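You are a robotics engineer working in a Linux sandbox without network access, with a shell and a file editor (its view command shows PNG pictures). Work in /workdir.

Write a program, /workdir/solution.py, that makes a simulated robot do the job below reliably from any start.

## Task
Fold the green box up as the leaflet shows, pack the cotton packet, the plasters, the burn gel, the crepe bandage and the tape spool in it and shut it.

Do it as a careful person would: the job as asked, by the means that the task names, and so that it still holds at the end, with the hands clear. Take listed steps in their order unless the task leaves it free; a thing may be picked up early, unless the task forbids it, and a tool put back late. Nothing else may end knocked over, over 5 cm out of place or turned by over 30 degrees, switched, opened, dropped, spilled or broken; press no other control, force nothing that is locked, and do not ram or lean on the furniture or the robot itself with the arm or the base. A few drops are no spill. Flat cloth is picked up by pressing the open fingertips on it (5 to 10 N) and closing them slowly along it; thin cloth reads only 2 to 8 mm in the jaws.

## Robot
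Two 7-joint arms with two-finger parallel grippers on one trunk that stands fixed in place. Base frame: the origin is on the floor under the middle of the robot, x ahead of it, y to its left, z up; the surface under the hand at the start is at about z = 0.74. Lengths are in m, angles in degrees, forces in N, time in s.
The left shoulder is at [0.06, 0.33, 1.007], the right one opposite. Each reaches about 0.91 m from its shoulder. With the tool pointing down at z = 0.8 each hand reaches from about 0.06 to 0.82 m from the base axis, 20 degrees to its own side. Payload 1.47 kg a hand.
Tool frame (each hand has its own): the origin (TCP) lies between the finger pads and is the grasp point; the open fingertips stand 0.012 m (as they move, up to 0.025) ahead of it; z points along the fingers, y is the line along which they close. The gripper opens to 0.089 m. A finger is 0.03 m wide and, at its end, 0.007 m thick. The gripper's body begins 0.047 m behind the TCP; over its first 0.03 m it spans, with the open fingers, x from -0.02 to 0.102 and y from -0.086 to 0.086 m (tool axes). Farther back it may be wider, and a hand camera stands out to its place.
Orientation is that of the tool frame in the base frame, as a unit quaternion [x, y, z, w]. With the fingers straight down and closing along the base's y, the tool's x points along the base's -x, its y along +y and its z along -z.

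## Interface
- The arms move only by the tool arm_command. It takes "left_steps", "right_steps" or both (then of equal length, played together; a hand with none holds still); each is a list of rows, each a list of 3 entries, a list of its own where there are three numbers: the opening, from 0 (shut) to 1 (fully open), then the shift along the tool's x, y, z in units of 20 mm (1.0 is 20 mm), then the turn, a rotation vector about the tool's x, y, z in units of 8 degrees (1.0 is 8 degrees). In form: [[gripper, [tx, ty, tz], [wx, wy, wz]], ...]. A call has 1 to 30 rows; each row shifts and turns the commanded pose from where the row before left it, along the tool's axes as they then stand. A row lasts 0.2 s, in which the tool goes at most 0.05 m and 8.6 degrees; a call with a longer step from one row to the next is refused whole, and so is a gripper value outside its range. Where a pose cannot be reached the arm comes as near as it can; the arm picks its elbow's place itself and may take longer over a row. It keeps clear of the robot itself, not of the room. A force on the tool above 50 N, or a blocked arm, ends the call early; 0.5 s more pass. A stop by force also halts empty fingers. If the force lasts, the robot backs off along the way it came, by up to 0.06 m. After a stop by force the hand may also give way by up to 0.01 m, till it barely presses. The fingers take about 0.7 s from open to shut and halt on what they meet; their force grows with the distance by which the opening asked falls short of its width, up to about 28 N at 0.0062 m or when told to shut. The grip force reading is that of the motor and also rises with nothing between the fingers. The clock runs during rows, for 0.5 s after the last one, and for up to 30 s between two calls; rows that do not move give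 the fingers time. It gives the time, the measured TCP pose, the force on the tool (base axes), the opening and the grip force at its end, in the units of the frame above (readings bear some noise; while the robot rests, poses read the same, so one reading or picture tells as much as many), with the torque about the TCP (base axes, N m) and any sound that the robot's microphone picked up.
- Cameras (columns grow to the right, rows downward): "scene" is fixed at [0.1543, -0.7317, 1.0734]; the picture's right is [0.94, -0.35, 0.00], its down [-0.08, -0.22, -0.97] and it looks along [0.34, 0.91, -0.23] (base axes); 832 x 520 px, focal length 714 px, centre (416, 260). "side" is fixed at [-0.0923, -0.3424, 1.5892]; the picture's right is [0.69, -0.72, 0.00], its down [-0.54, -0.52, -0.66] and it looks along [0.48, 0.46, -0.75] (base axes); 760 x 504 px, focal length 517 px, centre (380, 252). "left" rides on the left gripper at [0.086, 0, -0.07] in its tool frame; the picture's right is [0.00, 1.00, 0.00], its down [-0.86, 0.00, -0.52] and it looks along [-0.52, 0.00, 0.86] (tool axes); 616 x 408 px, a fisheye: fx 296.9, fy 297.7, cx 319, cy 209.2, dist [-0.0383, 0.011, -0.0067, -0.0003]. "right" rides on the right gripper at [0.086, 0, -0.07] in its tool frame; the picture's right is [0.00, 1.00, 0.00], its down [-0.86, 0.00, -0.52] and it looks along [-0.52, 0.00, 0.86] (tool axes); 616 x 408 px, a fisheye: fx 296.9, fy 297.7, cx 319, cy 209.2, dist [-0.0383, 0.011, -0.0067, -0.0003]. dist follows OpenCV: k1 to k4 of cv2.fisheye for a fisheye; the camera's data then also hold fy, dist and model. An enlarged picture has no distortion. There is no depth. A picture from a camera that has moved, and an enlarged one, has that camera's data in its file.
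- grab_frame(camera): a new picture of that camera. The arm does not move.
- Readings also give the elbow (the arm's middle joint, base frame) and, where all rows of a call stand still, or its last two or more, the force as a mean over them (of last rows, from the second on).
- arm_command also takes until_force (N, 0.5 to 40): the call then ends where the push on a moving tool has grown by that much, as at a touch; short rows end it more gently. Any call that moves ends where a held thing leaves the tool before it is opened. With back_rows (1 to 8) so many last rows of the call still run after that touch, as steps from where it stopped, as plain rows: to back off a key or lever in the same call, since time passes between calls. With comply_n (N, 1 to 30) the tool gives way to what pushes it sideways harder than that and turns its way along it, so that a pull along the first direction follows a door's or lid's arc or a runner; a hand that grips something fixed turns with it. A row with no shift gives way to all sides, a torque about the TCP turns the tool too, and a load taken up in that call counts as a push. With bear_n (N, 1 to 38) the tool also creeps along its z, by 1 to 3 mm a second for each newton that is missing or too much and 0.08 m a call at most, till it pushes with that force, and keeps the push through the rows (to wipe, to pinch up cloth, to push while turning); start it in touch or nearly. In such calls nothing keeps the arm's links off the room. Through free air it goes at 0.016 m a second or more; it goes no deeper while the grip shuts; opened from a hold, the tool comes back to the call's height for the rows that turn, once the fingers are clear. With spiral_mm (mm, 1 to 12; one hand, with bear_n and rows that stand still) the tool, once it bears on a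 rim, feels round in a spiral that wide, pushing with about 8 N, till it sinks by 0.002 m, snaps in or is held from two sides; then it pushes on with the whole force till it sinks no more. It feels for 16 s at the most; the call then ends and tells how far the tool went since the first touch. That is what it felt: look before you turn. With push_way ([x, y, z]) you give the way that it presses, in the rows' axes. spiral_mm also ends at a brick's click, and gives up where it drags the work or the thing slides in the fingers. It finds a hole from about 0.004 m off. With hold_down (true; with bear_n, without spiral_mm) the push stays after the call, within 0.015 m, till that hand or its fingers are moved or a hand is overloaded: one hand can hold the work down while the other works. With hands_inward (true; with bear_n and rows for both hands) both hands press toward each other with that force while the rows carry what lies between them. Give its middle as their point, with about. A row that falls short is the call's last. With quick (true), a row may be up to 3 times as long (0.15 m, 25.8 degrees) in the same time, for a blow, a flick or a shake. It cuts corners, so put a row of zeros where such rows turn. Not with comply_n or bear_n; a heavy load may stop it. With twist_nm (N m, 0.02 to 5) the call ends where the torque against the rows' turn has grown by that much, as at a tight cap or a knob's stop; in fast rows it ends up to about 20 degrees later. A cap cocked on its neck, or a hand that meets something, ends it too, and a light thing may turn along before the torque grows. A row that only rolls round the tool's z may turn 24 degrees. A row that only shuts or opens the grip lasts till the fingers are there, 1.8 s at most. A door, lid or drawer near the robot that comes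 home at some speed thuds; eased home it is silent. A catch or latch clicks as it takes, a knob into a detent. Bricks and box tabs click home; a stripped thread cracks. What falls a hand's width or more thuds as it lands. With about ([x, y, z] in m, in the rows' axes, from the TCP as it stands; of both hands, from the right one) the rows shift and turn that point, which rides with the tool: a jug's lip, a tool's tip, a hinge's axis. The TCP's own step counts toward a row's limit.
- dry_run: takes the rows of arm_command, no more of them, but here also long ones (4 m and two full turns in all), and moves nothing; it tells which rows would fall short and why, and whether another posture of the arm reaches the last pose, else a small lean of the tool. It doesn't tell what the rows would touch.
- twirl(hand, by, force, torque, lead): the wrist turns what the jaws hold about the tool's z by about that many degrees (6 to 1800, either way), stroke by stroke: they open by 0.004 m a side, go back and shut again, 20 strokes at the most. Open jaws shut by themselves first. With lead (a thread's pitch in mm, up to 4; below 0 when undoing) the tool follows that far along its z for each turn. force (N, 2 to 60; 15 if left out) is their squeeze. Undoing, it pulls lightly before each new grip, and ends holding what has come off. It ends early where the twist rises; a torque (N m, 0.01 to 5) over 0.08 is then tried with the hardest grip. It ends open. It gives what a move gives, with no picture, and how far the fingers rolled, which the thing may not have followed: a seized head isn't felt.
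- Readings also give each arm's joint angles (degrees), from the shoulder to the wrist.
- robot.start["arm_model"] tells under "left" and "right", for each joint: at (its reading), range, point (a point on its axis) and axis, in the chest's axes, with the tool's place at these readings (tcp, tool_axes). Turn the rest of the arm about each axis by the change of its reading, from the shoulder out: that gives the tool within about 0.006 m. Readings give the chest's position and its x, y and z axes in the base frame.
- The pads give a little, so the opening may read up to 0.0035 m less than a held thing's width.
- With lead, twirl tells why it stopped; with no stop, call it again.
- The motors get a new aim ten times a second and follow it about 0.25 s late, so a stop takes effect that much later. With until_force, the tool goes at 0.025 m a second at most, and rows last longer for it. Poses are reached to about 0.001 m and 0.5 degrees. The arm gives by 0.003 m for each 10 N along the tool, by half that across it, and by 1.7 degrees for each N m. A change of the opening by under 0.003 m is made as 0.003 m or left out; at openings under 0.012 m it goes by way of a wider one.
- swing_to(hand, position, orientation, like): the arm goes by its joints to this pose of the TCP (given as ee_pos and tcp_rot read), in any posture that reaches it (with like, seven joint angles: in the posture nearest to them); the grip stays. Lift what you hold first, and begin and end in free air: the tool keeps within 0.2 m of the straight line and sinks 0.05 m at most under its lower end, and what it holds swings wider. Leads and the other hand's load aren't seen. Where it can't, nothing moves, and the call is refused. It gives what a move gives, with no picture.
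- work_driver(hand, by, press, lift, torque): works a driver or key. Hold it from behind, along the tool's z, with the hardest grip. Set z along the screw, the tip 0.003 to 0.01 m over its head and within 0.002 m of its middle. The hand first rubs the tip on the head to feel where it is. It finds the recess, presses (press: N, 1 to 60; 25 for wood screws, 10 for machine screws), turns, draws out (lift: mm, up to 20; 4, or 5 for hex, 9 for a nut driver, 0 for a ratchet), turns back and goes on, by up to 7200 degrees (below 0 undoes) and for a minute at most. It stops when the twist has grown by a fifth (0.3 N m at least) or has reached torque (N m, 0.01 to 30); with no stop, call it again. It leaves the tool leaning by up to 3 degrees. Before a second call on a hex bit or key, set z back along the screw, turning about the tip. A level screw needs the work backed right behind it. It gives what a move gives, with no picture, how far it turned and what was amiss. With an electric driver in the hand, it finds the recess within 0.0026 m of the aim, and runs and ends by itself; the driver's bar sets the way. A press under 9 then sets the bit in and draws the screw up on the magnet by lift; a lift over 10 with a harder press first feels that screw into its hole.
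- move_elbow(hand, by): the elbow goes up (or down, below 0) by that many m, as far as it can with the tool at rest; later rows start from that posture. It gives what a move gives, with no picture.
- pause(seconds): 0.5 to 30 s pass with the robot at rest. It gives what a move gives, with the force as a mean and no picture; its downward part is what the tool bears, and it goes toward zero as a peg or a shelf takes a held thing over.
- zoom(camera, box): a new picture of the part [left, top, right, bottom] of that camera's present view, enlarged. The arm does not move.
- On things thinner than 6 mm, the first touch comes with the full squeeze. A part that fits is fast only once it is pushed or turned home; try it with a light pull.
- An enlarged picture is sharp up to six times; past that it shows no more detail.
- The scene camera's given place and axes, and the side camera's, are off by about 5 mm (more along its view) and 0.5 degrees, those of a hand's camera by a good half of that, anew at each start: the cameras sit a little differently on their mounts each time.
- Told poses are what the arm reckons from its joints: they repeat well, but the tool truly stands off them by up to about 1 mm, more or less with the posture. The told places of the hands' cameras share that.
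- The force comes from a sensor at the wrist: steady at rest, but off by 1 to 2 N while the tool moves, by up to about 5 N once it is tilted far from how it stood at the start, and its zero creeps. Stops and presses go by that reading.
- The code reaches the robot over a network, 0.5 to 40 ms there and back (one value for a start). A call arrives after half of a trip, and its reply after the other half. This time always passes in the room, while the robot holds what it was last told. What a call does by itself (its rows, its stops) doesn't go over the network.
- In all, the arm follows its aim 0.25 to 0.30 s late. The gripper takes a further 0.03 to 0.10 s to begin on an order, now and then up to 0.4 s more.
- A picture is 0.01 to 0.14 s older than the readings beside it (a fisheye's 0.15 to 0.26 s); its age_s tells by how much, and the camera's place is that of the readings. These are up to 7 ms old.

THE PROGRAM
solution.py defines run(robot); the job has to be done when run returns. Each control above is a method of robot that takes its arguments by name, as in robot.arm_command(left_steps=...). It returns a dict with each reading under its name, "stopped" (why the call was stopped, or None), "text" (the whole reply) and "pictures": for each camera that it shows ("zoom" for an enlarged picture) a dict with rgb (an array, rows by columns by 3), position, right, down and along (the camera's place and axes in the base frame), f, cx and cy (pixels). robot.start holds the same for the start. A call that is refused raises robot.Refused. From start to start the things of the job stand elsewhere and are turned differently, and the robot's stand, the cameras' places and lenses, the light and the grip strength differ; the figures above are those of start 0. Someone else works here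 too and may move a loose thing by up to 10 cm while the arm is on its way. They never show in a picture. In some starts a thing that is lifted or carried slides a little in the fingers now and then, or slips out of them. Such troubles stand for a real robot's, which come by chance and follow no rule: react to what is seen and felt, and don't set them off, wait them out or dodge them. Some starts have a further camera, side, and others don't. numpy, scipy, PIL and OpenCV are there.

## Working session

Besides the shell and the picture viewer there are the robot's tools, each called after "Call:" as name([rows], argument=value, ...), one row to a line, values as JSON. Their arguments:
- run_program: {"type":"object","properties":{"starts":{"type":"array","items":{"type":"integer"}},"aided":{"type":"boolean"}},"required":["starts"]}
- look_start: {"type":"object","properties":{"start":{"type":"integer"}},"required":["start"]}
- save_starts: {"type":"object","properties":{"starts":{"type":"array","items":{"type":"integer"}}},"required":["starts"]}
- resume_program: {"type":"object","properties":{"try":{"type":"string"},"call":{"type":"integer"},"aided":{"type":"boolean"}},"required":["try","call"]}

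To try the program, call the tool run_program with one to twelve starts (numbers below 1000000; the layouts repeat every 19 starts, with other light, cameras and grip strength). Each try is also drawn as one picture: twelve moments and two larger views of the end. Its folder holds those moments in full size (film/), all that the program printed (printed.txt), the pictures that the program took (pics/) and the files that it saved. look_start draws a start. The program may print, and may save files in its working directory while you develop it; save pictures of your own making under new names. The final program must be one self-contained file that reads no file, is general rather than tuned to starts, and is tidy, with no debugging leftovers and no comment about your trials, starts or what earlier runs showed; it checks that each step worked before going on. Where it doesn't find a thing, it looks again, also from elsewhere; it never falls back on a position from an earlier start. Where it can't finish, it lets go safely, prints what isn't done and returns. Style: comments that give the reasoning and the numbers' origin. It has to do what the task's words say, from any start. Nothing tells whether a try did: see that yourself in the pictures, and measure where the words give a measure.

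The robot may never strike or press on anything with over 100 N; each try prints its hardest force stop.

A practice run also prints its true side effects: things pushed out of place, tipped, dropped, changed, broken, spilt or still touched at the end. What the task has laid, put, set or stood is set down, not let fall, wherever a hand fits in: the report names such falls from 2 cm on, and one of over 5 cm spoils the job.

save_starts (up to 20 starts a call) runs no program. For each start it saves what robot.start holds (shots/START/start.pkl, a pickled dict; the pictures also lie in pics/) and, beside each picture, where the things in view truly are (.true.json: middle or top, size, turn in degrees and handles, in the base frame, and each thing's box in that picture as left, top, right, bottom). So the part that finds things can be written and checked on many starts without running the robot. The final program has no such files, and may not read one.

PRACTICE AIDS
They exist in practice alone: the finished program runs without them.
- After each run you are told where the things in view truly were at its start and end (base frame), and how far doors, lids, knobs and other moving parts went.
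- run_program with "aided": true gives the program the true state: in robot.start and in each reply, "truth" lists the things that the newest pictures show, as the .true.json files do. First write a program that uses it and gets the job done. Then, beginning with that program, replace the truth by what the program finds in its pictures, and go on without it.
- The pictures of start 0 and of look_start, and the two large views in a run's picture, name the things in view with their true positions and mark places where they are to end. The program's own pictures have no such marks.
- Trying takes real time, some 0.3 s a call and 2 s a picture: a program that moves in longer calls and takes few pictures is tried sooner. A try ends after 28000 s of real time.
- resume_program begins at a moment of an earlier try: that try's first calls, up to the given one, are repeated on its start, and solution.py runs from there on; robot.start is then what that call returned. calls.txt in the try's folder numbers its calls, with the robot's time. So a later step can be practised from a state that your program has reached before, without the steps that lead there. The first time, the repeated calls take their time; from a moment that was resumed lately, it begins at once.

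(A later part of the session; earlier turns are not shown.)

```bash
cd /workdir && ls && wc -l src/*.py && cat b.py
```

```text
__pycache__
b.py
dev
ed.py
jn.py
last.sh
mk.sh
mont.py
mv.sh
off.py
pics
res.py
runs
shots
sm.py
solution.py
src
st.sh
start0
t
tools.py
  177 src/p1_geometry.py
  188 src/p2_vision.py
   85 src/p3_goods.py
  135 src/p4_arms.py
  170 src/p5_work.py
  354 src/p6_fold.py
  242 src/p7_pack.py
 1351 total
"""b.py [run step] [NAME=value ...]: build solution.py with the harness; 'b.py final' builds it without"""
import sys,glob,py_compile
s=''.join(open(f).read() for f in sorted(glob.glob('/workdir/src/p*.py')))
a=[x for x in sys.argv[1:] if '=' not in x]
if a!=['final']:
    s+=open('/workdir/dev/harness.py').read()
    if a:
        d=sorted(glob.glob(f'/workdir/runs/{a[0]}*'))[0]
        r=[x for x in map(eval,open(d+'/steps.txt')) if x['k']==int(a[1])][0]
        s+=f'RESUME={r!r}\n'; print(d,r['what'],'call',r['n'])
    for x in sys.argv[1:]:
        if '=' in x: s+=(open(x[5:]).read() if x.startswith('file=') else x)+'\n'
open('/workdir/solution.py','w').write(s); py_compile.compile('/workdir/solution.py',doraise=True)
```

```bash
cd /workdir && cat src/p1_geometry.py src/p4_arms.py
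```

```text
"""Fold a card mailer box, pack five first-aid goods into it and shut it.

Lengths are in mm, angles in degrees, forces in N.

Box frame: the origin is on the table under the middle of the box's floor, u points to the lid, v to the left,
z up. A hand pose is [x, y, z, yaw, tilt about x, tilt about y, opening] in the base frame. Its point is the
middle between the fingertips, because the tips do the folding and move against the TCP as the jaws open.
"""
import re
from contextlib import suppress
from typing import NamedTuple

import cv2
import numpy as np
from scipy.spatial.transform import Rotation

# A hand is named by the sign of its side, so that one routine serves both sides and -hand is the other hand.
LEFT, RIGHT = 1, -1
HANDS = (LEFT, RIGHT)
SIDE = {LEFT: "left", RIGHT: "right"}
OPEN = 89.0  # the jaws' full opening
TABLE = 740.0  # the table's height as told


class Mishap(Exception):
    """A step went wrong in a way that another try may mend."""


class GiveUp(Exception):
    """The job cannot be finished."""


def sind(angle):
    return np.sin(np.radians(angle))


def cosd(angle):
    return np.cos(np.radians(angle))


def heading(angle):
    return np.array([cosd(angle), sind(angle)])


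def rotation(vector):
    return Rotation.from_rotvec(vector, degrees=True).as_matrix()


def about_z(angle):
    return rotation([0, 0, angle])


# ---------------------------------------------------------------------------------------------------------------
# The hand's shape


def tool_axes(yaw, tilt_x=0, tilt_y=0):
    """The tool's axes as columns. At yaw 0 the fingers point down and the camera is on the robot's side."""
    return rotation([tilt_x, tilt_y, 0]) @ about_z(yaw) @ np.diag([-1.0, 1.0, -1.0])


def tip_lead(opening):
    """How far the tips stand ahead of the TCP: they ride on 55 mm links, 12 mm ahead when open, 25 at most."""
    return np.sqrt(55 ** 2 - (opening / 2 - 9) ** 2) - 29.75


def hand_blocks(opening):
    """Boxes (low corner, high corner) that enclose the hand, in tool axes from the middle of the tips."""
    pad, body, links = opening / 2, -tip_lead(opening) - 47, 60 + 26 * opening / OPEN
    return np.array([
        [[-15, pad, -39], [15, pad + 13, 0]],  # the fingers
        [[-15, -pad - 13, -39], [15, -pad, 0]],
        [[-15, pad, -60], [15, pad + 35, -30]],  # their knuckles
        [[-15, -pad - 35, -60], [15, -pad, -30]],
        [[-17, -links, -105], [17, links, -55]],  # the links
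        [[-38, -52, body - 110], [38, 52, body]],  # the body
        [[30, -22, body - 60], [102, 22, body - 5]],  # the camera
        [[-60, -25, body - 85], [0, 25, body - 30]],  # its clamp
        [[-42, -42, body - 230], [42, 42, body - 110]],  # the wrist
    ])


CAMERA_BLOCK = 6
BLOCK_SKIN = np.array([p for p in np.ndindex(7, 7, 7) if 0 in p or 6 in p]) / 6


def hand_gap(first, second):
    """The least distance between two hands at these poses."""
    gap = np.inf
    for one, other in ((first, second), (second, first)):
        blocks = hand_blocks(one[6])
        skin = (blocks[:, :1] + BLOCK_SKIN * (blocks[:, 1:] - blocks[:, :1])).reshape(-1, 3)
        skin = (skin @ tool_axes(*one[3:6]).T + one[:3] - other[:3]) @ tool_axes(*other[3:6])
        blocks = hand_blocks(other[6])
        outside = np.maximum(blocks[:, :1] - skin, skin - blocks[:, 1:])
        gap = min(gap, (np.linalg.norm(np.maximum(outside, 0), axis=2) + np.minimum(outside.max(2), 0)).min())
    return gap


# ---------------------------------------------------------------------------------------------------------------
# The box's shape. The creases and cut edges of the flat blank were measured in rectified pictures of it.

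CARD = 3.0  # the card's thickness
HALF_DEPTH, HALF_WIDTH = 77.0, 96.3  # the floor, from its middle to its creases
WALL = 52.4  # front and back wall, crease to crease
WALL_TOP, INNER_WALL = 7.3, 51.2
SIDE_WALL, EAR_HINGE = 53.7, 73.3
LID, WING_HINGE, WING, FLAP = 143.6, 91.7, 45.8, 46.2
LID_HINGE = HALF_DEPTH + WALL
FLAP_HINGE = LID_HINGE + LID


def blank():
    """name: (parent, a point of the crease, the direction away from the parent, outline), parents first."""
    def band(u0, half0, u1, half1):
        return [(u0, half0), (u1, half1), (u1, -half1), (u0, -half0)]

    top = -HALF_DEPTH - WALL
    inner = top - WALL_TOP
    panels = {
        "floor": (None, None, None, band(-HALF_DEPTH, HALF_WIDTH, HALF_DEPTH, HALF_WIDTH)),
        "front wall": ("floor", (-HALF_DEPTH, 0), (-1, 0), band(-HALF_DEPTH, 96.5, top, 96.5)),
        "wall top": ("front wall", (top, 0), (-1, 0), band(top, 94, inner, 94)),
        "inner wall": ("wall top", (inner, 0), (-1, 0), band(inner, 94, inner - INNER_WALL, 94)),
        "back wall": ("floor", (HALF_DEPTH, 0), (1, 0), band(HALF_DEPTH, 96.5, LID_HINGE, 96.5)),
        "lid": ("back wall", (LID_HINGE, 0), (1, 0), band(LID_HINGE, WING_HINGE, FLAP_HINGE, WING_HINGE)),
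        "flap": ("lid", (FLAP_HINGE, 0), (1, 0), band(FLAP_HINGE, 87, FLAP_HINGE + FLAP, 76)),
    }
    rim = HALF_WIDTH + SIDE_WALL
    side = np.array([(-EAR_HINGE, HALF_WIDTH), (-EAR_HINGE, rim), (EAR_HINGE, rim), (EAR_HINGE, HALF_WIDTH)])
    ear = np.array([(EAR_HINGE, 100), (133.5, 100), (133.5, 137.5), (113, 148), (EAR_HINGE, 148)])
    wing = np.array([(136, WING_HINGE), (139.5, 103), (147, 112.5), (166, 127), (188, WING_HINGE + WING),
                     (250, WING_HINGE + WING), (267, WING_HINGE)])
    for s, name in SIDE.items():
        panels[f"{name} side"] = ("floor", (0, s * HALF_WIDTH), (0, s), side * (1, s))
        panels[f"{name} front ear"] = (f"{name} side", (-EAR_HINGE, 0), (-1, 0), ear * (-1, s))
        panels[f"{name} back ear"] = (f"{name} side", (EAR_HINGE, 0), (1, 0), ear * (1, s))
        panels[f"{name} wing"] = ("lid", (0, s * WING_HINGE), (0, s), wing * (1, s))
    return panels


def densify(outline, step=5.0):
    """Points all along a closed outline, since a fisheye bends its straight edges."""
    corners = np.asarray(outline, float)
    return np.vstack([np.linspace(a, b, int(np.linalg.norm(b - a) / step) + 1, endpoint=False)
                      for a, b in zip(corners, np.roll(corners, -1, axis=0))])


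PANELS = blank()
OUTLINES = {name: densify(panel[3]) for name, panel in PANELS.items()}


def panel_frames(state):
    """name: (axes, origin) that take a point of the flat blank to the base frame.

    The state holds x, y, yaw and table, each crease's angle, and "tipped": 1 while the back wall lies on the
    table and carries the tray in the air, else 0.
    """
    def folded(frame, crease, outward, angle):
        axes, origin = frame
        turn, point = rotation(np.array([outward[1], -outward[0], 0.0]) * angle), np.array([*crease, 0.0])
        return axes @ turn, origin + axes @ (point - turn @ point)

    lying = about_z(state["yaw"]), np.array([state["x"], state["y"], state["table"] + CARD / 2])
    frames = {"floor": folded(lying, (HALF_DEPTH, 0), (-1, 0), state["tipped"] * state["back wall"])}
    for name, (parent, crease, outward, _) in PANELS.items():
        if parent:
            frames[name] = folded(frames[parent], crease, outward, state[name])
    return frames


def faces(state, eye):
    """name: the outline of that face of each panel which is turned to the eye. Cut edges are not green."""
    return {name: OUTLINES[name] @ axes[:, :2].T + origin + axes[:, 2] * np.sign((eye - origin) @ axes[:, 2]) * CARD / 2
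            for name, (axes, origin) in panel_frames(state).items()}


# ---------------------------------------------------------------------------------------------------------------
# Moving the arms

ROW_TIME, ROWS_PER_CALL = 0.2, 30
LOST_LOAD, TOUCH = "left the tool", "as was asked"  # how the robot words these two reasons for a stop


def blend(start, end, count):
    """count poses that lead evenly from start (left out) to end."""
    return list(np.linspace(start, end, count + 1)[1:])


class Arms:
    """Turns ways, given as lists of absolute hand poses, into the robot's relative rows."""

    def __init__(self, robot):
        self.robot, self.reading = robot, robot.start
        self.aim = {hand: np.array([0, 0, 0, 0, 0, 0, min(self.width(hand), OPEN)]) for hand in HANDS}
        self.zero = {hand: np.zeros(3) for hand in HANDS}
        self.settle(HANDS)

    def width(self, hand):
        return self.reading[f"{SIDE[hand]}_grip_width"] * 1000

    def force(self, hand):
        return np.array(self.reading[f"{SIDE[hand]}_force"]) - self.zero[hand]

    def measured(self, hand):
        """The hand's pose by its readings, with the opening as asked and the yaw counted on from the aim's."""
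        axes, aim = Rotation.from_quat(self.reading[f"{SIDE[hand]}_tcp_rot"]).as_matrix(), self.aim[hand]
        hinge = np.cross([0, 0, -1], axes[:, 2])
        tilt = hinge / (np.linalg.norm(hinge) + 1e-12) * np.degrees(np.arctan2(np.linalg.norm(hinge), -axes[2, 2]))
        closing = rotation(-tilt) @ axes[:, 1]
        yaw = aim[3] + (np.degrees(np.arctan2(-closing[0], closing[1])) - aim[3] + 180) % 360 - 180
        tips = np.array(self.reading[f"{SIDE[hand]}_ee_pos"]) * 1000 + axes[:, 2] * tip_lead(aim[6])
        return np.array([*tips, yaw, *tilt[:2], aim[6]])

    def settle(self, hands):
        """For hands at rest in free air: drop what error the relative rows have gathered, and zero the force."""
        for hand in hands:
            self.aim[hand] = self.measured(hand)
            self.zero[hand] += self.force(hand)

    def pause(self, seconds):
        self.reading = self.robot.pause(seconds=seconds)

    def view(self, hand, grey=None):
        picture = self.robot.grab_frame(camera=SIDE[hand])["pictures"][SIDE[hand]]
        return View(hand, picture, {each: self.measured(each) for each in HANDS}, grey)

    @staticmethod
    def tcp(pose):
        axes = tool_axes(*pose[3:6])
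        return pose[:3] - axes[:, 2] * tip_lead(pose[6]), axes

    def rows(self, hand, poses):
        rows, (place, axes) = [], self.tcp(self.aim[hand])
        for pose in poses:
            new_place, new_axes = self.tcp(pose)
            turn = Rotation.from_matrix(axes.T @ new_axes).as_rotvec(degrees=True)
            rows.append([float(np.clip(pose[6] / OPEN, 0, 1)), ((new_place - place) @ axes / 20).tolist(), (turn / 8).tolist()])
            place, axes = new_place, new_axes
        return rows

    def move(self, ways, speed=200, turn=40, carrying=False, **options):
        """Lead the hands along their ways in step. Returns False if a touch or a lost load ended the move."""
        ways = {hand: np.vstack([self.aim[hand], way]) for hand, way in ways.items()}
        steps = {hand: [] for hand in ways}
        for leg in range(1, max(map(len, ways.values()))):
            ends = {hand: way[np.minimum([leg - 1, leg], len(way) - 1)] for hand, way in ways.items()}
            seconds = max(max(np.linalg.norm((b - a)[:3]) / speed, 1.05 * np.linalg.norm((b - a)[3:6]) / turn)
                          for a, b in ends.values())
            for hand, (a, b) in ends.items():
                steps[hand] += blend(a, b, int(seconds / ROW_TIME) + 1)
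        while any(steps.values()):
            call = {hand: poses[:ROWS_PER_CALL] for hand, poses in steps.items()}
            idle = {hand: self.aim[hand] for hand in HANDS if hand not in call}
            self.reading = self.robot.arm_command(**{f"{SIDE[hand]}_steps": self.rows(hand, poses)
                                                     for hand, poses in call.items()}, **options)
            self.aim.update({hand: poses[-1] for hand, poses in call.items()})
            stop, done = self.reading["stopped"], ROWS_PER_CALL
            short = [key for key in self.reading if "out of reach" in key]
            if stop or short:
                self.aim = {hand: self.measured(hand) for hand in HANDS}
            if short:
                raise Mishap(f"{short[0]}: {self.reading[short[0]]}")
            if stop and LOST_LOAD in stop and not carrying:
                # Card that springs off a finger counts as a lost load. The stop also eases the other hand,
                # so that takes up its hold again before the move goes on.
                done = int(re.search(r"row (\d+)", stop).group(1)) - 1
                if idle:
                    self.move(idle)
            elif stop and (LOST_LOAD in stop or TOUCH in stop):
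                return False
            elif stop:
                raise Mishap(stop)
            steps = {hand: poses[done:] for hand, poses in steps.items()}
        return True

    def travel(self, goals, height):
        """Rise to height and go to above the goals, swerving outward as far as it takes to keep the hands apart."""
        def high(pose, hand, swerve=0):
            if hand not in goals:
                return self.aim[hand]
            return np.array([pose[0], pose[1] + swerve * (0.5 if hand == LEFT else -1), max(pose[2], height), *pose[3:]])

        def way(hand, swerve):
            start, goal = self.aim[hand], goals.get(hand)
            middle = [high(start, hand, swerve), high(goal, hand, swerve)] if swerve else []
            return [high(start, hand), *middle, high(goal, hand)]

        for swerve in range(0, 201, 40):
            left, right = ([pose for a, b in zip(poses, poses[1:]) for pose in np.linspace(a, b, 12)]
                           for poses in (way(LEFT, swerve), way(RIGHT, swerve)))
            gaps = [hand_gap(*pair) for pair in zip(left, right)]
            if min(gaps) > min(20, gaps[0] - 2, gaps[-1] - 2):
                self.move({hand: way(hand, swerve) for hand in goals})
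                return
        raise Mishap("the hands cannot pass each other")

    def swing(self, hand, pose):
        """Go to a pose with the elbow straight up and the wrist unflipped, where all joints have most room.

        If the robot finds no way there, the hand stays, and the rows that follow take it on from its present posture.
        """
        place, axes = self.tcp(pose)
        bearing = np.degrees(np.arctan2(330 - hand * place[1], place[0] - 60))  # inward, from the shoulder
        with suppress(self.robot.Refused):
            self.reading = self.robot.swing_to(
                hand=SIDE[hand], position=(place / 1000).tolist(), orientation=Rotation.from_matrix(axes).as_quat().tolist(),
                like=[float(bearing), 5, 0, 115, 0, 60, float(hand * pose[3] + bearing - 180)])
            self.aim[hand] = np.array([*pose[:6], self.aim[hand][6]])
        self.settle([hand])
```

```bash
cd /workdir && cat src/p5_work.py src/p7_pack.py
```

```text
# ---------------------------------------------------------------------------------------------------------------
# Working in the box's frame

# Yaws as seen from a hand's own side; the wrists have most room between these two.
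AHEAD = 180  # the camera points ahead and the jaws close along v
OUTWARD = 265  # the camera points away from the other hand and the jaws close along u


def pose(u, v, z, yaw, lean=(0, 0), opening=0.0, at=(0, 0, 0)):
    """A pose in the box frame. The hand's top leans toward (u, v) by lean; at is the tool point put there."""
    tilt = (-lean[1], lean[0])
    return np.array([*(np.array([u, v, z]) - tool_axes(yaw, *tilt) @ at), yaw, *tilt, opening])


def shifted(start, u=0.0, v=0.0, z=0.0, opening=None):
    return np.array([*(start[:3] + (u, v, z)), *start[3:6], start[6] if opening is None else opening])


def watching(hand):
    """Where an idle hand is out of the way and sees the box."""
    return pose(80, hand * 200, 170, hand * AHEAD, opening=30)


class Bench:
    """Knows where the box is and how it is folded, and moves the hands relative to it."""

    def __init__(self, robot):
        self.arms = Arms(robot)
        self.state = {"x": 400.0, "y": 0.0, "yaw": 0.0, "table": TABLE, "tipped": 0,
                      **dict.fromkeys(PANELS, 0.0), **dict.fromkeys(MOUNTS, 0.0)}
        self.creases = {}  # name: (the angle at which a folded crease should rest, by how much it may differ)
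        self.views = []
        self.place = None  # (x, y, yaw) where the box should be for the present step
        self.loaded = False  # whether the right hand carries a good

    def to_base(self, local):
        turn, origin = about_z(self.state["yaw"]), [self.state[key] for key in ("x", "y", "table")]
        return np.array([*(turn @ local[:3] + origin), local[3] + self.state["yaw"], *(turn[:2, :2] @ local[4:6]), local[6]])

    def to_box(self, base):
        turn, origin = about_z(self.state["yaw"]), [self.state[key] for key in ("x", "y", "table")]
        return np.array([*((base[:3] - origin) @ turn), base[3] - self.state["yaw"], *(base[4:6] @ turn[:2, :2]), base[6]])

    def aim(self, hand):
        return self.to_box(self.arms.aim[hand])

    def here(self, hand):
        return self.to_box(self.arms.measured(hand))

    def force(self, hand):
        return self.arms.force(hand) @ about_z(self.state["yaw"])

    def move_both(self, ways, **options):
        return self.arms.move({hand: [self.to_base(p) for p in np.atleast_2d(way)] for hand, way in ways.items()}, **options)

    def move(self, hand, way, **options):
        return self.move_both({hand: way}, **options)

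    def safe_height(self):
        """35 mm over the box's highest point, and over a standing wall in any case."""
        top = max(face[:, 2].max() for face in faces(self.state, np.zeros(3)).values()) - self.state["table"]
        return max(top, WALL + CARD) + 35

    def travel(self, goals):
        self.arms.travel({hand: self.to_base(goal) for hand, goal in goals.items()}, self.state["table"] + self.safe_height())

    def is_in_place(self, slack=1.0):
        """Whether the box is where it should be. The arms' reach leaves about 20 mm and 6 degrees of play."""
        x, y, yaw = self.place
        return np.hypot(self.state["x"] - x, self.state["y"] - y) < 20 * slack and abs(self.state["yaw"] - yaw) < 6 * slack

    def approach(self, goals, anywhere=False):
        """Go to poses next to the card, with a last look from just above them: the box may have been moved."""
        for _ in range(4):
            self.travel(goals)
            self.look()
            self.arms.settle(goals)
            if not (anywhere or self.is_in_place()):
                raise Mishap("the box has been moved")
            if all(np.linalg.norm((self.aim(hand) - goal)[:2]) < 10 for hand, goal in goals.items()):
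                self.move_both({hand: [shifted(goal, z=self.aim(hand)[2] - goal[2]), goal] for hand, goal in goals.items()}, speed=120)
                return
        raise Mishap("the box keeps moving")

    def hold(self, hand, contact, force):
        """Press on the card at contact, then shed the side load that would shift the box on letting go."""
        corner = 12 * abs(tool_axes(*contact[3:6])[2, 0])  # a leaning finger touches with its corner first
        self.move(hand, shifted(contact, z=corner - 0.3 * force), speed=40)  # the arm gives 0.3 mm/N
        for _ in range(3):
            error = self.force(hand) - (0, 0, force)
            if np.abs(error).max() < 2.5:
                break
            self.move(hand, shifted(self.aim(hand), *np.clip(0.55 * error, -6, 6)))  # arm, pads and card: 0.55 mm/N
        if self.force(hand)[2] < force / 2:
            raise Mishap(f"the {SIDE[hand]} hand has no hold on the box")

    def let_go(self, hand):
        """Unload a pressing hand slowly and where it is, so that it does not flick the card, and lift it."""
        rest = np.array([*self.here(hand)[:3], *self.aim(hand)[3:]])
        self.move(hand, [*blend(self.aim(hand), rest, 4), *(shifted(rest, z=z) for z in (1, 3, 8, 25))])

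    def expect(self, angles, spread=3.0):
        self.creases.update({name: (angle, spread) for name, angle in angles.items()})
        self.state.update(angles)

    def take_views(self):
        self.arms.pause(0.5)  # a fisheye picture is up to 0.26 s old
        self.views = [self.arms.view(hand) for hand in HANDS]

    def fit_views(self, guess, angles):
        """Fit from this guess and these rest angles; the result is kept if most of the outline agrees with it."""
        creases = {name: (angles.get(name, angle), spread) for name, (angle, spread) in self.creases.items()}
        state, agreement = fit(self.views, {**guess, **{name: angle for name, (angle, _) in creases.items()}},
                               {"x": 5, "y": 5, "yaw": 2, **{name: spread for name, (_, spread) in creases.items()}})
        if agreement > 0.7:
            self.state, self.creases = state, creases
        return agreement > 0.7

    def look(self, doubts=()):
        """Measure the box anew. The doubts are other ways in which the creases last worked on may have ended."""
        for lookout in (None, *OVERVIEWS):
            if lookout:
                self.arms.travel({LEFT: lookout[LEFT]} if self.loaded else lookout, self.state["table"] + self.safe_height())
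            self.take_views()
            for search in (False, True):
                guess = self.state
                for _ in range(2):
                    if doubts:
                        guess = search_angles(self.views, {**guess, **{name: self.state[name] for name in doubts[0]}}, doubts)
                    if search:
                        guess = search_place(self.views, guess, np.arange(-45, 46, 3.0))
                    elif doubts:
                        guess = fit(self.views, guess, {"x": 5, "y": 5, "yaw": 2}, (16, 10, 6))[0]
                if self.fit_views(guess, {name: guess[name] for doubt in doubts[:1] for name in doubt}):
                    return
        raise GiveUp("the box is not to be seen as it should be")

    def find_blank(self):
        """Find the flat blank, and use it as a gauge for how the hand cameras sit on their mounts.

        A mounting error turns with the hand and the blank does not, so views at opposite yaws tell them apart.
        """
        for hand in HANDS:
            self.arms.swing(hand, OVERVIEWS[0][hand])
        for overview in OVERVIEWS * 2:
            self.arms.travel(overview, TABLE)
            self.take_views()
            views, free = self.views, {"x": 10, "y": 10, "yaw": 3, **MOUNTS}
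            state, agreement = fit(views, search_place(views, self.state, np.arange(-180, 180, 4.0) - self.state["yaw"]), free)
            if agreement < 0.7:
                continue
            self.state = state
            for yaw, v in ((OUTWARD - 170, 30), (OUTWARD, 70)):
                self.travel({LEFT: pose(190, v, 110, yaw, opening=OPEN), RIGHT: pose(-20, -v - 30, 110, 20 - yaw, opening=OPEN)})
                self.take_views()
                views = views + self.views
            self.state, agreement = fit(views, state, free)
            if agreement > 0.85:
                return
        raise GiveUp("the flat green box was not found")


def overview(x, y_left, y_right, z, yaw):
    return {hand: np.array([x, y, TABLE + z, hand * yaw, 0, 0, OPEN]) for hand, y in ((LEFT, y_left), (RIGHT, y_right))}


# Poses in the base frame from which the two cameras cover the table within the arms' common reach.
OVERVIEWS = [overview(440, 270, -10, 220, AHEAD), overview(440, 270, 30, 190, 255), overview(380, 300, -60, 300, 130)]


# ---------------------------------------------------------------------------------------------------------------
# Packing and shutting

FOUND = 0.55  # a good in plain view scores 0.7 or more, anything else 0.4 at most
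HOVER = 100.0  # the tips' height for a close look and for empty ways
GRIP_DEPTH = 12.0  # how far the tips reach down a good's flanks: deeper, the knuckles would meet the walls


def lid_point(slope, distance, above=CARD / 2):
    """(u, z) of a point of the lid, that far from its crease, when the lid points at slope (180 is shut).

    Pushed from behind, lid and back wall rise nearly as one till the wall stands.
    """
    wall = min(slope, np.interp(slope, [41, 105], [41, 90]))
    return np.array([HALF_DEPTH, CARD / 2]) + WALL * heading(wall) + distance * heading(slope) + above * heading(slope - 90)


class Packer(Folder):
    def __init__(self, robot):
        super().__init__(robot)
        self.grey = None  # the table's colour in the right camera; too little of the table shows in its close views
        self.attempts = dict.fromkeys(GOODS, 0)

    def look_down(self, x, y, z, yaw):
        """The right camera's view from that high over a place. In the box there is a quarter less light."""
        table = self.state["table"]
        self.arms.travel({RIGHT: np.array([x, y, table + z, yaw, 0, 0, OPEN])}, table + HOVER)
        self.arms.pause(0.5)
        self.arms.settle([RIGHT])
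        if self.grey is None:
            self.grey = self.arms.view(RIGHT).grey
        return self.arms.view(RIGHT, self.grey * (0.75 if self.floor_at(x, y) == CARD else 1))

    def look_into_box(self):
        return self.look_down(self.state["x"], self.state["y"], 130, self.state["yaw"] - AHEAD)

    def box_place(self, x, y, turn=0):
        return self.to_box(np.array([x, y, 0, turn, 0, 0, 0]))[[0, 1, 3]]

    def floor_at(self, x, y):
        return CARD if (np.abs(self.box_place(x, y)[:2]) < (HALF_DEPTH, HALF_WIDTH)).all() else BOARD

    def search_good(self, good):
        """Look for a good over the right half of the table, in the box, and from further places."""
        self.arms.travel({RIGHT: np.array([450, -110, TABLE + 200, -AHEAD, 0, 0, OPEN])}, TABLE + HOVER)
        self.arms.swing(RIGHT, self.arms.aim[RIGHT])  # the elbow wanders outward with each good
        for lookout in ((450, -110, 200, -180), None, (420, -120, 200, -90), (360, 20, 220, -180), (420, -260, 220, -180)):
            view = self.look_down(*lookout) if lookout else self.look_into_box()
            score, *place = find_good(view, self.state, good, BOARD if lookout else CARD, self.arms.aim[RIGHT][:2], 260 if lookout else 110)
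            log("  search", int(100 * score), np.array(place))
            if score > FOUND:
                return place
        raise Mishap("it is nowhere to be seen")

    def straddle(self, good, spare, round_yaw):
        """Bring the open jaws down on both sides of a good. Returns the pose at its foot, or None if they met something."""
        def over(z):
            return np.array([x, y, self.state["table"] + z, yaw, 0, 0, good.width + spare])

        x, y, turn = self.search_good(good)
        floor = self.floor_at(x, y)
        if floor == CARD:
            spare, round_yaw = spare / 4 + 3, self.state["yaw"] + good.slot[2] + (round_yaw + 90) / 2
        yaw = round_yaw if good.is_round() else (turn + 210) % 180 - 210
        for _ in range(4):
            view = self.look_down(x, y, HOVER, yaw)
            score, x, y, turn = find_good(view, self.state, good, floor, (x, y), 130)
            log("  hover", int(100 * score), np.array([x, y, turn]))
            if score < FOUND:
                raise Mishap("it is no longer where it was")
            yaw += 0 if good.is_round() else (turn - yaw + 90) % 180 - 90
            if np.hypot(*(self.arms.aim[RIGHT][:2] - (x, y))) < 10:
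                break

        # Feel for what it stands on. A touch well above that is a finger on a good or on a wall.
        self.arms.move({RIGHT: [over(85), over(WALL + 15)]}, speed=100)
        self.arms.move({RIGHT: [over(floor + 8), *blend(over(floor + 8), over(-3), 8)]}, speed=25, until_force=3)
        touch = self.arms.measured(RIGHT)[2] - self.state["table"]
        if touch > floor + 6:
            return None
        if touch < floor - 5:  # it stands on the bare table, so its top is farther from the camera than thought
            _, x, y, _ = find_good(view, self.state, good, 0, (x, y), 20)
        return self.to_box(over(touch))

    def pick(self, good):
        """Take a good across its width. Returns the pose in which it was taken."""
        for spare, round_yaw in ((26, -90), (16, -150), (10, -30)):  # narrower, and from another side, if it is cramped
            foot = self.straddle(good, spare, round_yaw)
            if foot is not None:
                openings = np.linspace(foot[6], good.width - good.give, 5)[[0, 1, 2, 3, 4, 4, 4]]
                self.move(RIGHT, [shifted(foot, z=good.height - GRIP_DEPTH, opening=opening) for opening in openings])
                self.loaded = True
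                return self.aim(RIGHT)
        raise Mishap("the fingers find no room beside it")

    def carry(self, way, speed=150, **options):
        if not self.move(RIGHT, way, speed=speed, carrying=True, **options) and LOST_LOAD in self.arms.reading["stopped"]:
            self.loaded = False
            raise Mishap("it slipped out of the fingers")

    def is_held(self, good):
        """Whether the good's top shows between the pads, where the hand's shadow takes nearly half of the light."""
        x, y, z = self.arms.aim[RIGHT][:3]
        foot = z - self.state["table"] + GRIP_DEPTH - good.height
        score, *place = find_good(self.arms.view(RIGHT, 0.55 * self.grey), self.state, good, foot, (x, y), 16)
        log("  held", int(100 * score), np.array(place[:2]) - (x, y))
        return score > 0.35

    def lower(self, z):
        """Lower the hand till it or its load touches, as it should with the tips at z. Returns how much too early it did."""
        near, beyond = (shifted(self.aim(RIGHT), z=z + above - self.aim(RIGHT)[2]) for above in (8, -4))
        self.carry([near, *blend(near, beyond, 6)], speed=25, until_force=3)
        return self.here(RIGHT)[2] - z

    def release(self):
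        self.loaded = False
        self.move(RIGHT, shifted(self.aim(RIGHT), opening=self.aim(RIGHT)[6] + 8))  # there is room for no more
        self.move(RIGHT, shifted(self.aim(RIGHT), z=HOVER - self.aim(RIGHT)[2]), speed=100)

    def withdraw(self):
        if self.loaded:
            self.lower(4)
            self.release()
        super().withdraw()

    def stowed(self):
        """name: (u, v) of the goods that lie in the box where they leave room for the lid's flap and wings."""
        view, places = self.look_into_box(), {}
        for name, good in GOODS.items():
            score, *place = find_good(view, self.state, good, CARD, (self.state["x"], self.state["y"]), 80)
            u, v, turn = self.box_place(*place)
            half_u, half_v = np.abs(about_z(0 if good.is_round() else turn)[:2, :2]) @ (good.length / 2, good.width / 2)
            if score > .42: log("  stowed?", name, int(100 * score), np.array([u - good.slot[0], v - good.slot[1], turn]))
            if score > FOUND and u - half_u > -64 and u + half_u < 75 and abs(v) + half_v < 88:
                places[name] = np.array([u, v])
        return places

    def is_packed(self, name):
        """Whether a good lies near its place. Each further attempt is a risk, so it eases what counts as near."""
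        off = np.abs(self.stowed().get(name, np.inf) - np.array(GOODS[name].slot[:2]))
        return (off < np.array([5, 7]) * self.attempts[name]).all()

    def pack(self, name):
        """Carry a good just over the others to the box, lift it over the wall and set it down in its place."""
        def holding(u, v, foot):
            return pose(u, v, foot + good.height - GRIP_DEPTH, good.slot[2], opening=taken[6])

        good = GOODS[name]
        if self.attempts[name] and self.is_packed(name):  # it may have slipped right into its place
            return True
        self.attempts[name] += 1
        taken = self.pick(good)
        low, high, beside = 45, WALL + CARD + 12, -HALF_WIDTH - good.width / 2 - 30
        outside = taken[1] < beside - 20
        self.carry([shifted(taken, z=low - BOARD), holding(0, beside - 20, low)] if outside else shifted(taken, z=high - CARD))
        self.look()
        if self.is_held(good):
            if outside:
                self.carry(holding(0, beside, high))
            for dodge in ((0, 0), (-6, 0), (6, 0), (0, -6), (0, 6)):  # it may have slid in the jaws, or a neighbour lie askew
                self.carry([holding(*self.aim(RIGHT)[:2], high), holding(*np.add(good.slot[:2], dodge), high)])
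                if self.lower(holding(0, 0, CARD)[2]) < GRIP_DEPTH:  # sagging in the jaws explains no more than that
                    self.release()
                    return self.is_packed(name)
        self.carry([holding(*self.aim(RIGHT)[:2], high), shifted(taken, z=high - CARD)])
        raise Mishap("it is not held well enough to go into its place")

    def make_room(self):
        """Open the jaws between the cotton and the plasters, so that they leave 70 mm for the gel and two fingers."""
        between = pose(-22, -6, HOVER, -AHEAD)
        self.move(RIGHT, between)
        if self.lower(12) > 0:
            raise Mishap("the lane is blocked")
        self.move(RIGHT, [shifted(self.aim(RIGHT), opening=opening) for opening in (12, 22, 30, 36, 41, 41, 25)])
        self.move(RIGHT, shifted(between, opening=25), speed=100)
        return len(self.stowed()) >= 2

    def tidy(self):
        """Setting one good down may have pushed another: put right what is out of place."""
        strays = sorted(GOODS.keys() - self.stowed().keys())
        if strays:
            self.pack(strays[0])
        return not strays

    def shut(self):
        """Swing the lid over, pinch its flap inward till it clears the inner wall, and press the lid down."""
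        def on_lid(slope, lean, opening, inset, back=0):
            if slope - lean < 90:  # the lid still overhangs, so its far crease bears on the pad
                u, z = lid_point(slope, LID)
                return pose(u + back, 5, z + 1, 270, (-lean, 0), opening, (0, opening / 2, -inset))
            u, z = lid_point(slope, LID - inset)
            return far_pad(u + back, z + 1, lean, opening, v=5)

        def swinging(slope, back=0):
            return on_lid(slope, np.interp(slope, [60, 110], [-25, -6]), np.interp(slope, [45, 70], [55, 80]), 26, back)

        def pinching(slope, flap, release=0.0):
            """One tip on the lid, 40 mm from the flap's crease, the other 29 mm down the flap or lifting off it."""
            tip = lid_point(slope, LID, 0) + 29 * heading(slope + flap) + CARD / 2 * heading(slope + flap - 90)
            across = lid_point(slope, LID - 40) - tip
            pinch = np.array([np.degrees(np.arctan2(across[1], across[0])), np.linalg.norm(across), 40, 3])
            return on_lid(slope, *pinch + release * ((0, 80, 40, -3) - pinch))

        corner = pose(-85, -82, WALL + CARD, -AHEAD, (-12, -42))  # on the front wall's end, clear of lid and left hand
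        start = self.state["back wall"] + self.state["lid"]
        self.approach({LEFT: swinging(start, 14 + 26 * max(cosd(max(start, 65)), 0)), RIGHT: shifted(corner, z=24)})
        self.hold(RIGHT, corner, 26)
        self.expect({"back wall": 50, "lid": 45, "flap": 65}, 6)  # where the lid springs back to if the flap does not hold
        self.move(LEFT, [swinging(slope) for slope in np.linspace(start, 150, 15)], speed=80)
        self.move(LEFT, on_lid(150, -8, 80, 40, 3), speed=30)
        # The flap's edge passes behind the wall from 99 degrees on; the pinch loses about 7 degrees by slip.
        self.move(LEFT, [pinching(*w) for w in ((150, 50), (150, 75), (150, 92), (150, 109), (158, 109), (165, 109))], speed=30, turn=20)
        self.move(LEFT, [pinching(slope, 109, release) for slope, release in
                         ((166.5, 0.08), (168, 0.2), (170, 0.4), (172, 0.6), (174, 0.8), (176, 1), (180.5, 1))], speed=40, turn=25)
        self.arms.pause(5)
        self.let_go(LEFT)
        self.move(LEFT, [swinging(slope, 10) for slope in range(155, 69, -17)], speed=120)  # so a lid that follows is led back
        self.let_go(RIGHT)
        self.travel({hand: watching(hand) for hand in HANDS})
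        self.look([{"back wall": 88, "lid": lid, "flap": 88} for lid in (92, 86, 80)]
                  + [{"back wall": wall, "lid": lid, "flap": 65} for wall in (40, 47, 54) for lid in range(0, 61, 6)])
        return self.state["back wall"] + self.state["lid"] > 177

    def work(self):
        self.find_blank()
        self.fold()
        self.travel({LEFT: pose(0, 240, 170, OUTWARD, opening=OPEN)})
        for name in GOODS:
            if name == "burn gel":
                self.insist("making room for the burn gel", self.make_room)
            self.insist(f"packing the {name}", self.pack, name)
        self.insist("checking the packed goods", self.tidy)
        self.insist("shutting the lid", self.shut)


def run(robot):
    packer = Packer(robot)
    try:
        packer.work()
        print("The box is folded, packed and shut.")
    except (GiveUp, Mishap, robot.Refused) as reason:
        print(f"Stopped: {reason}.")
```

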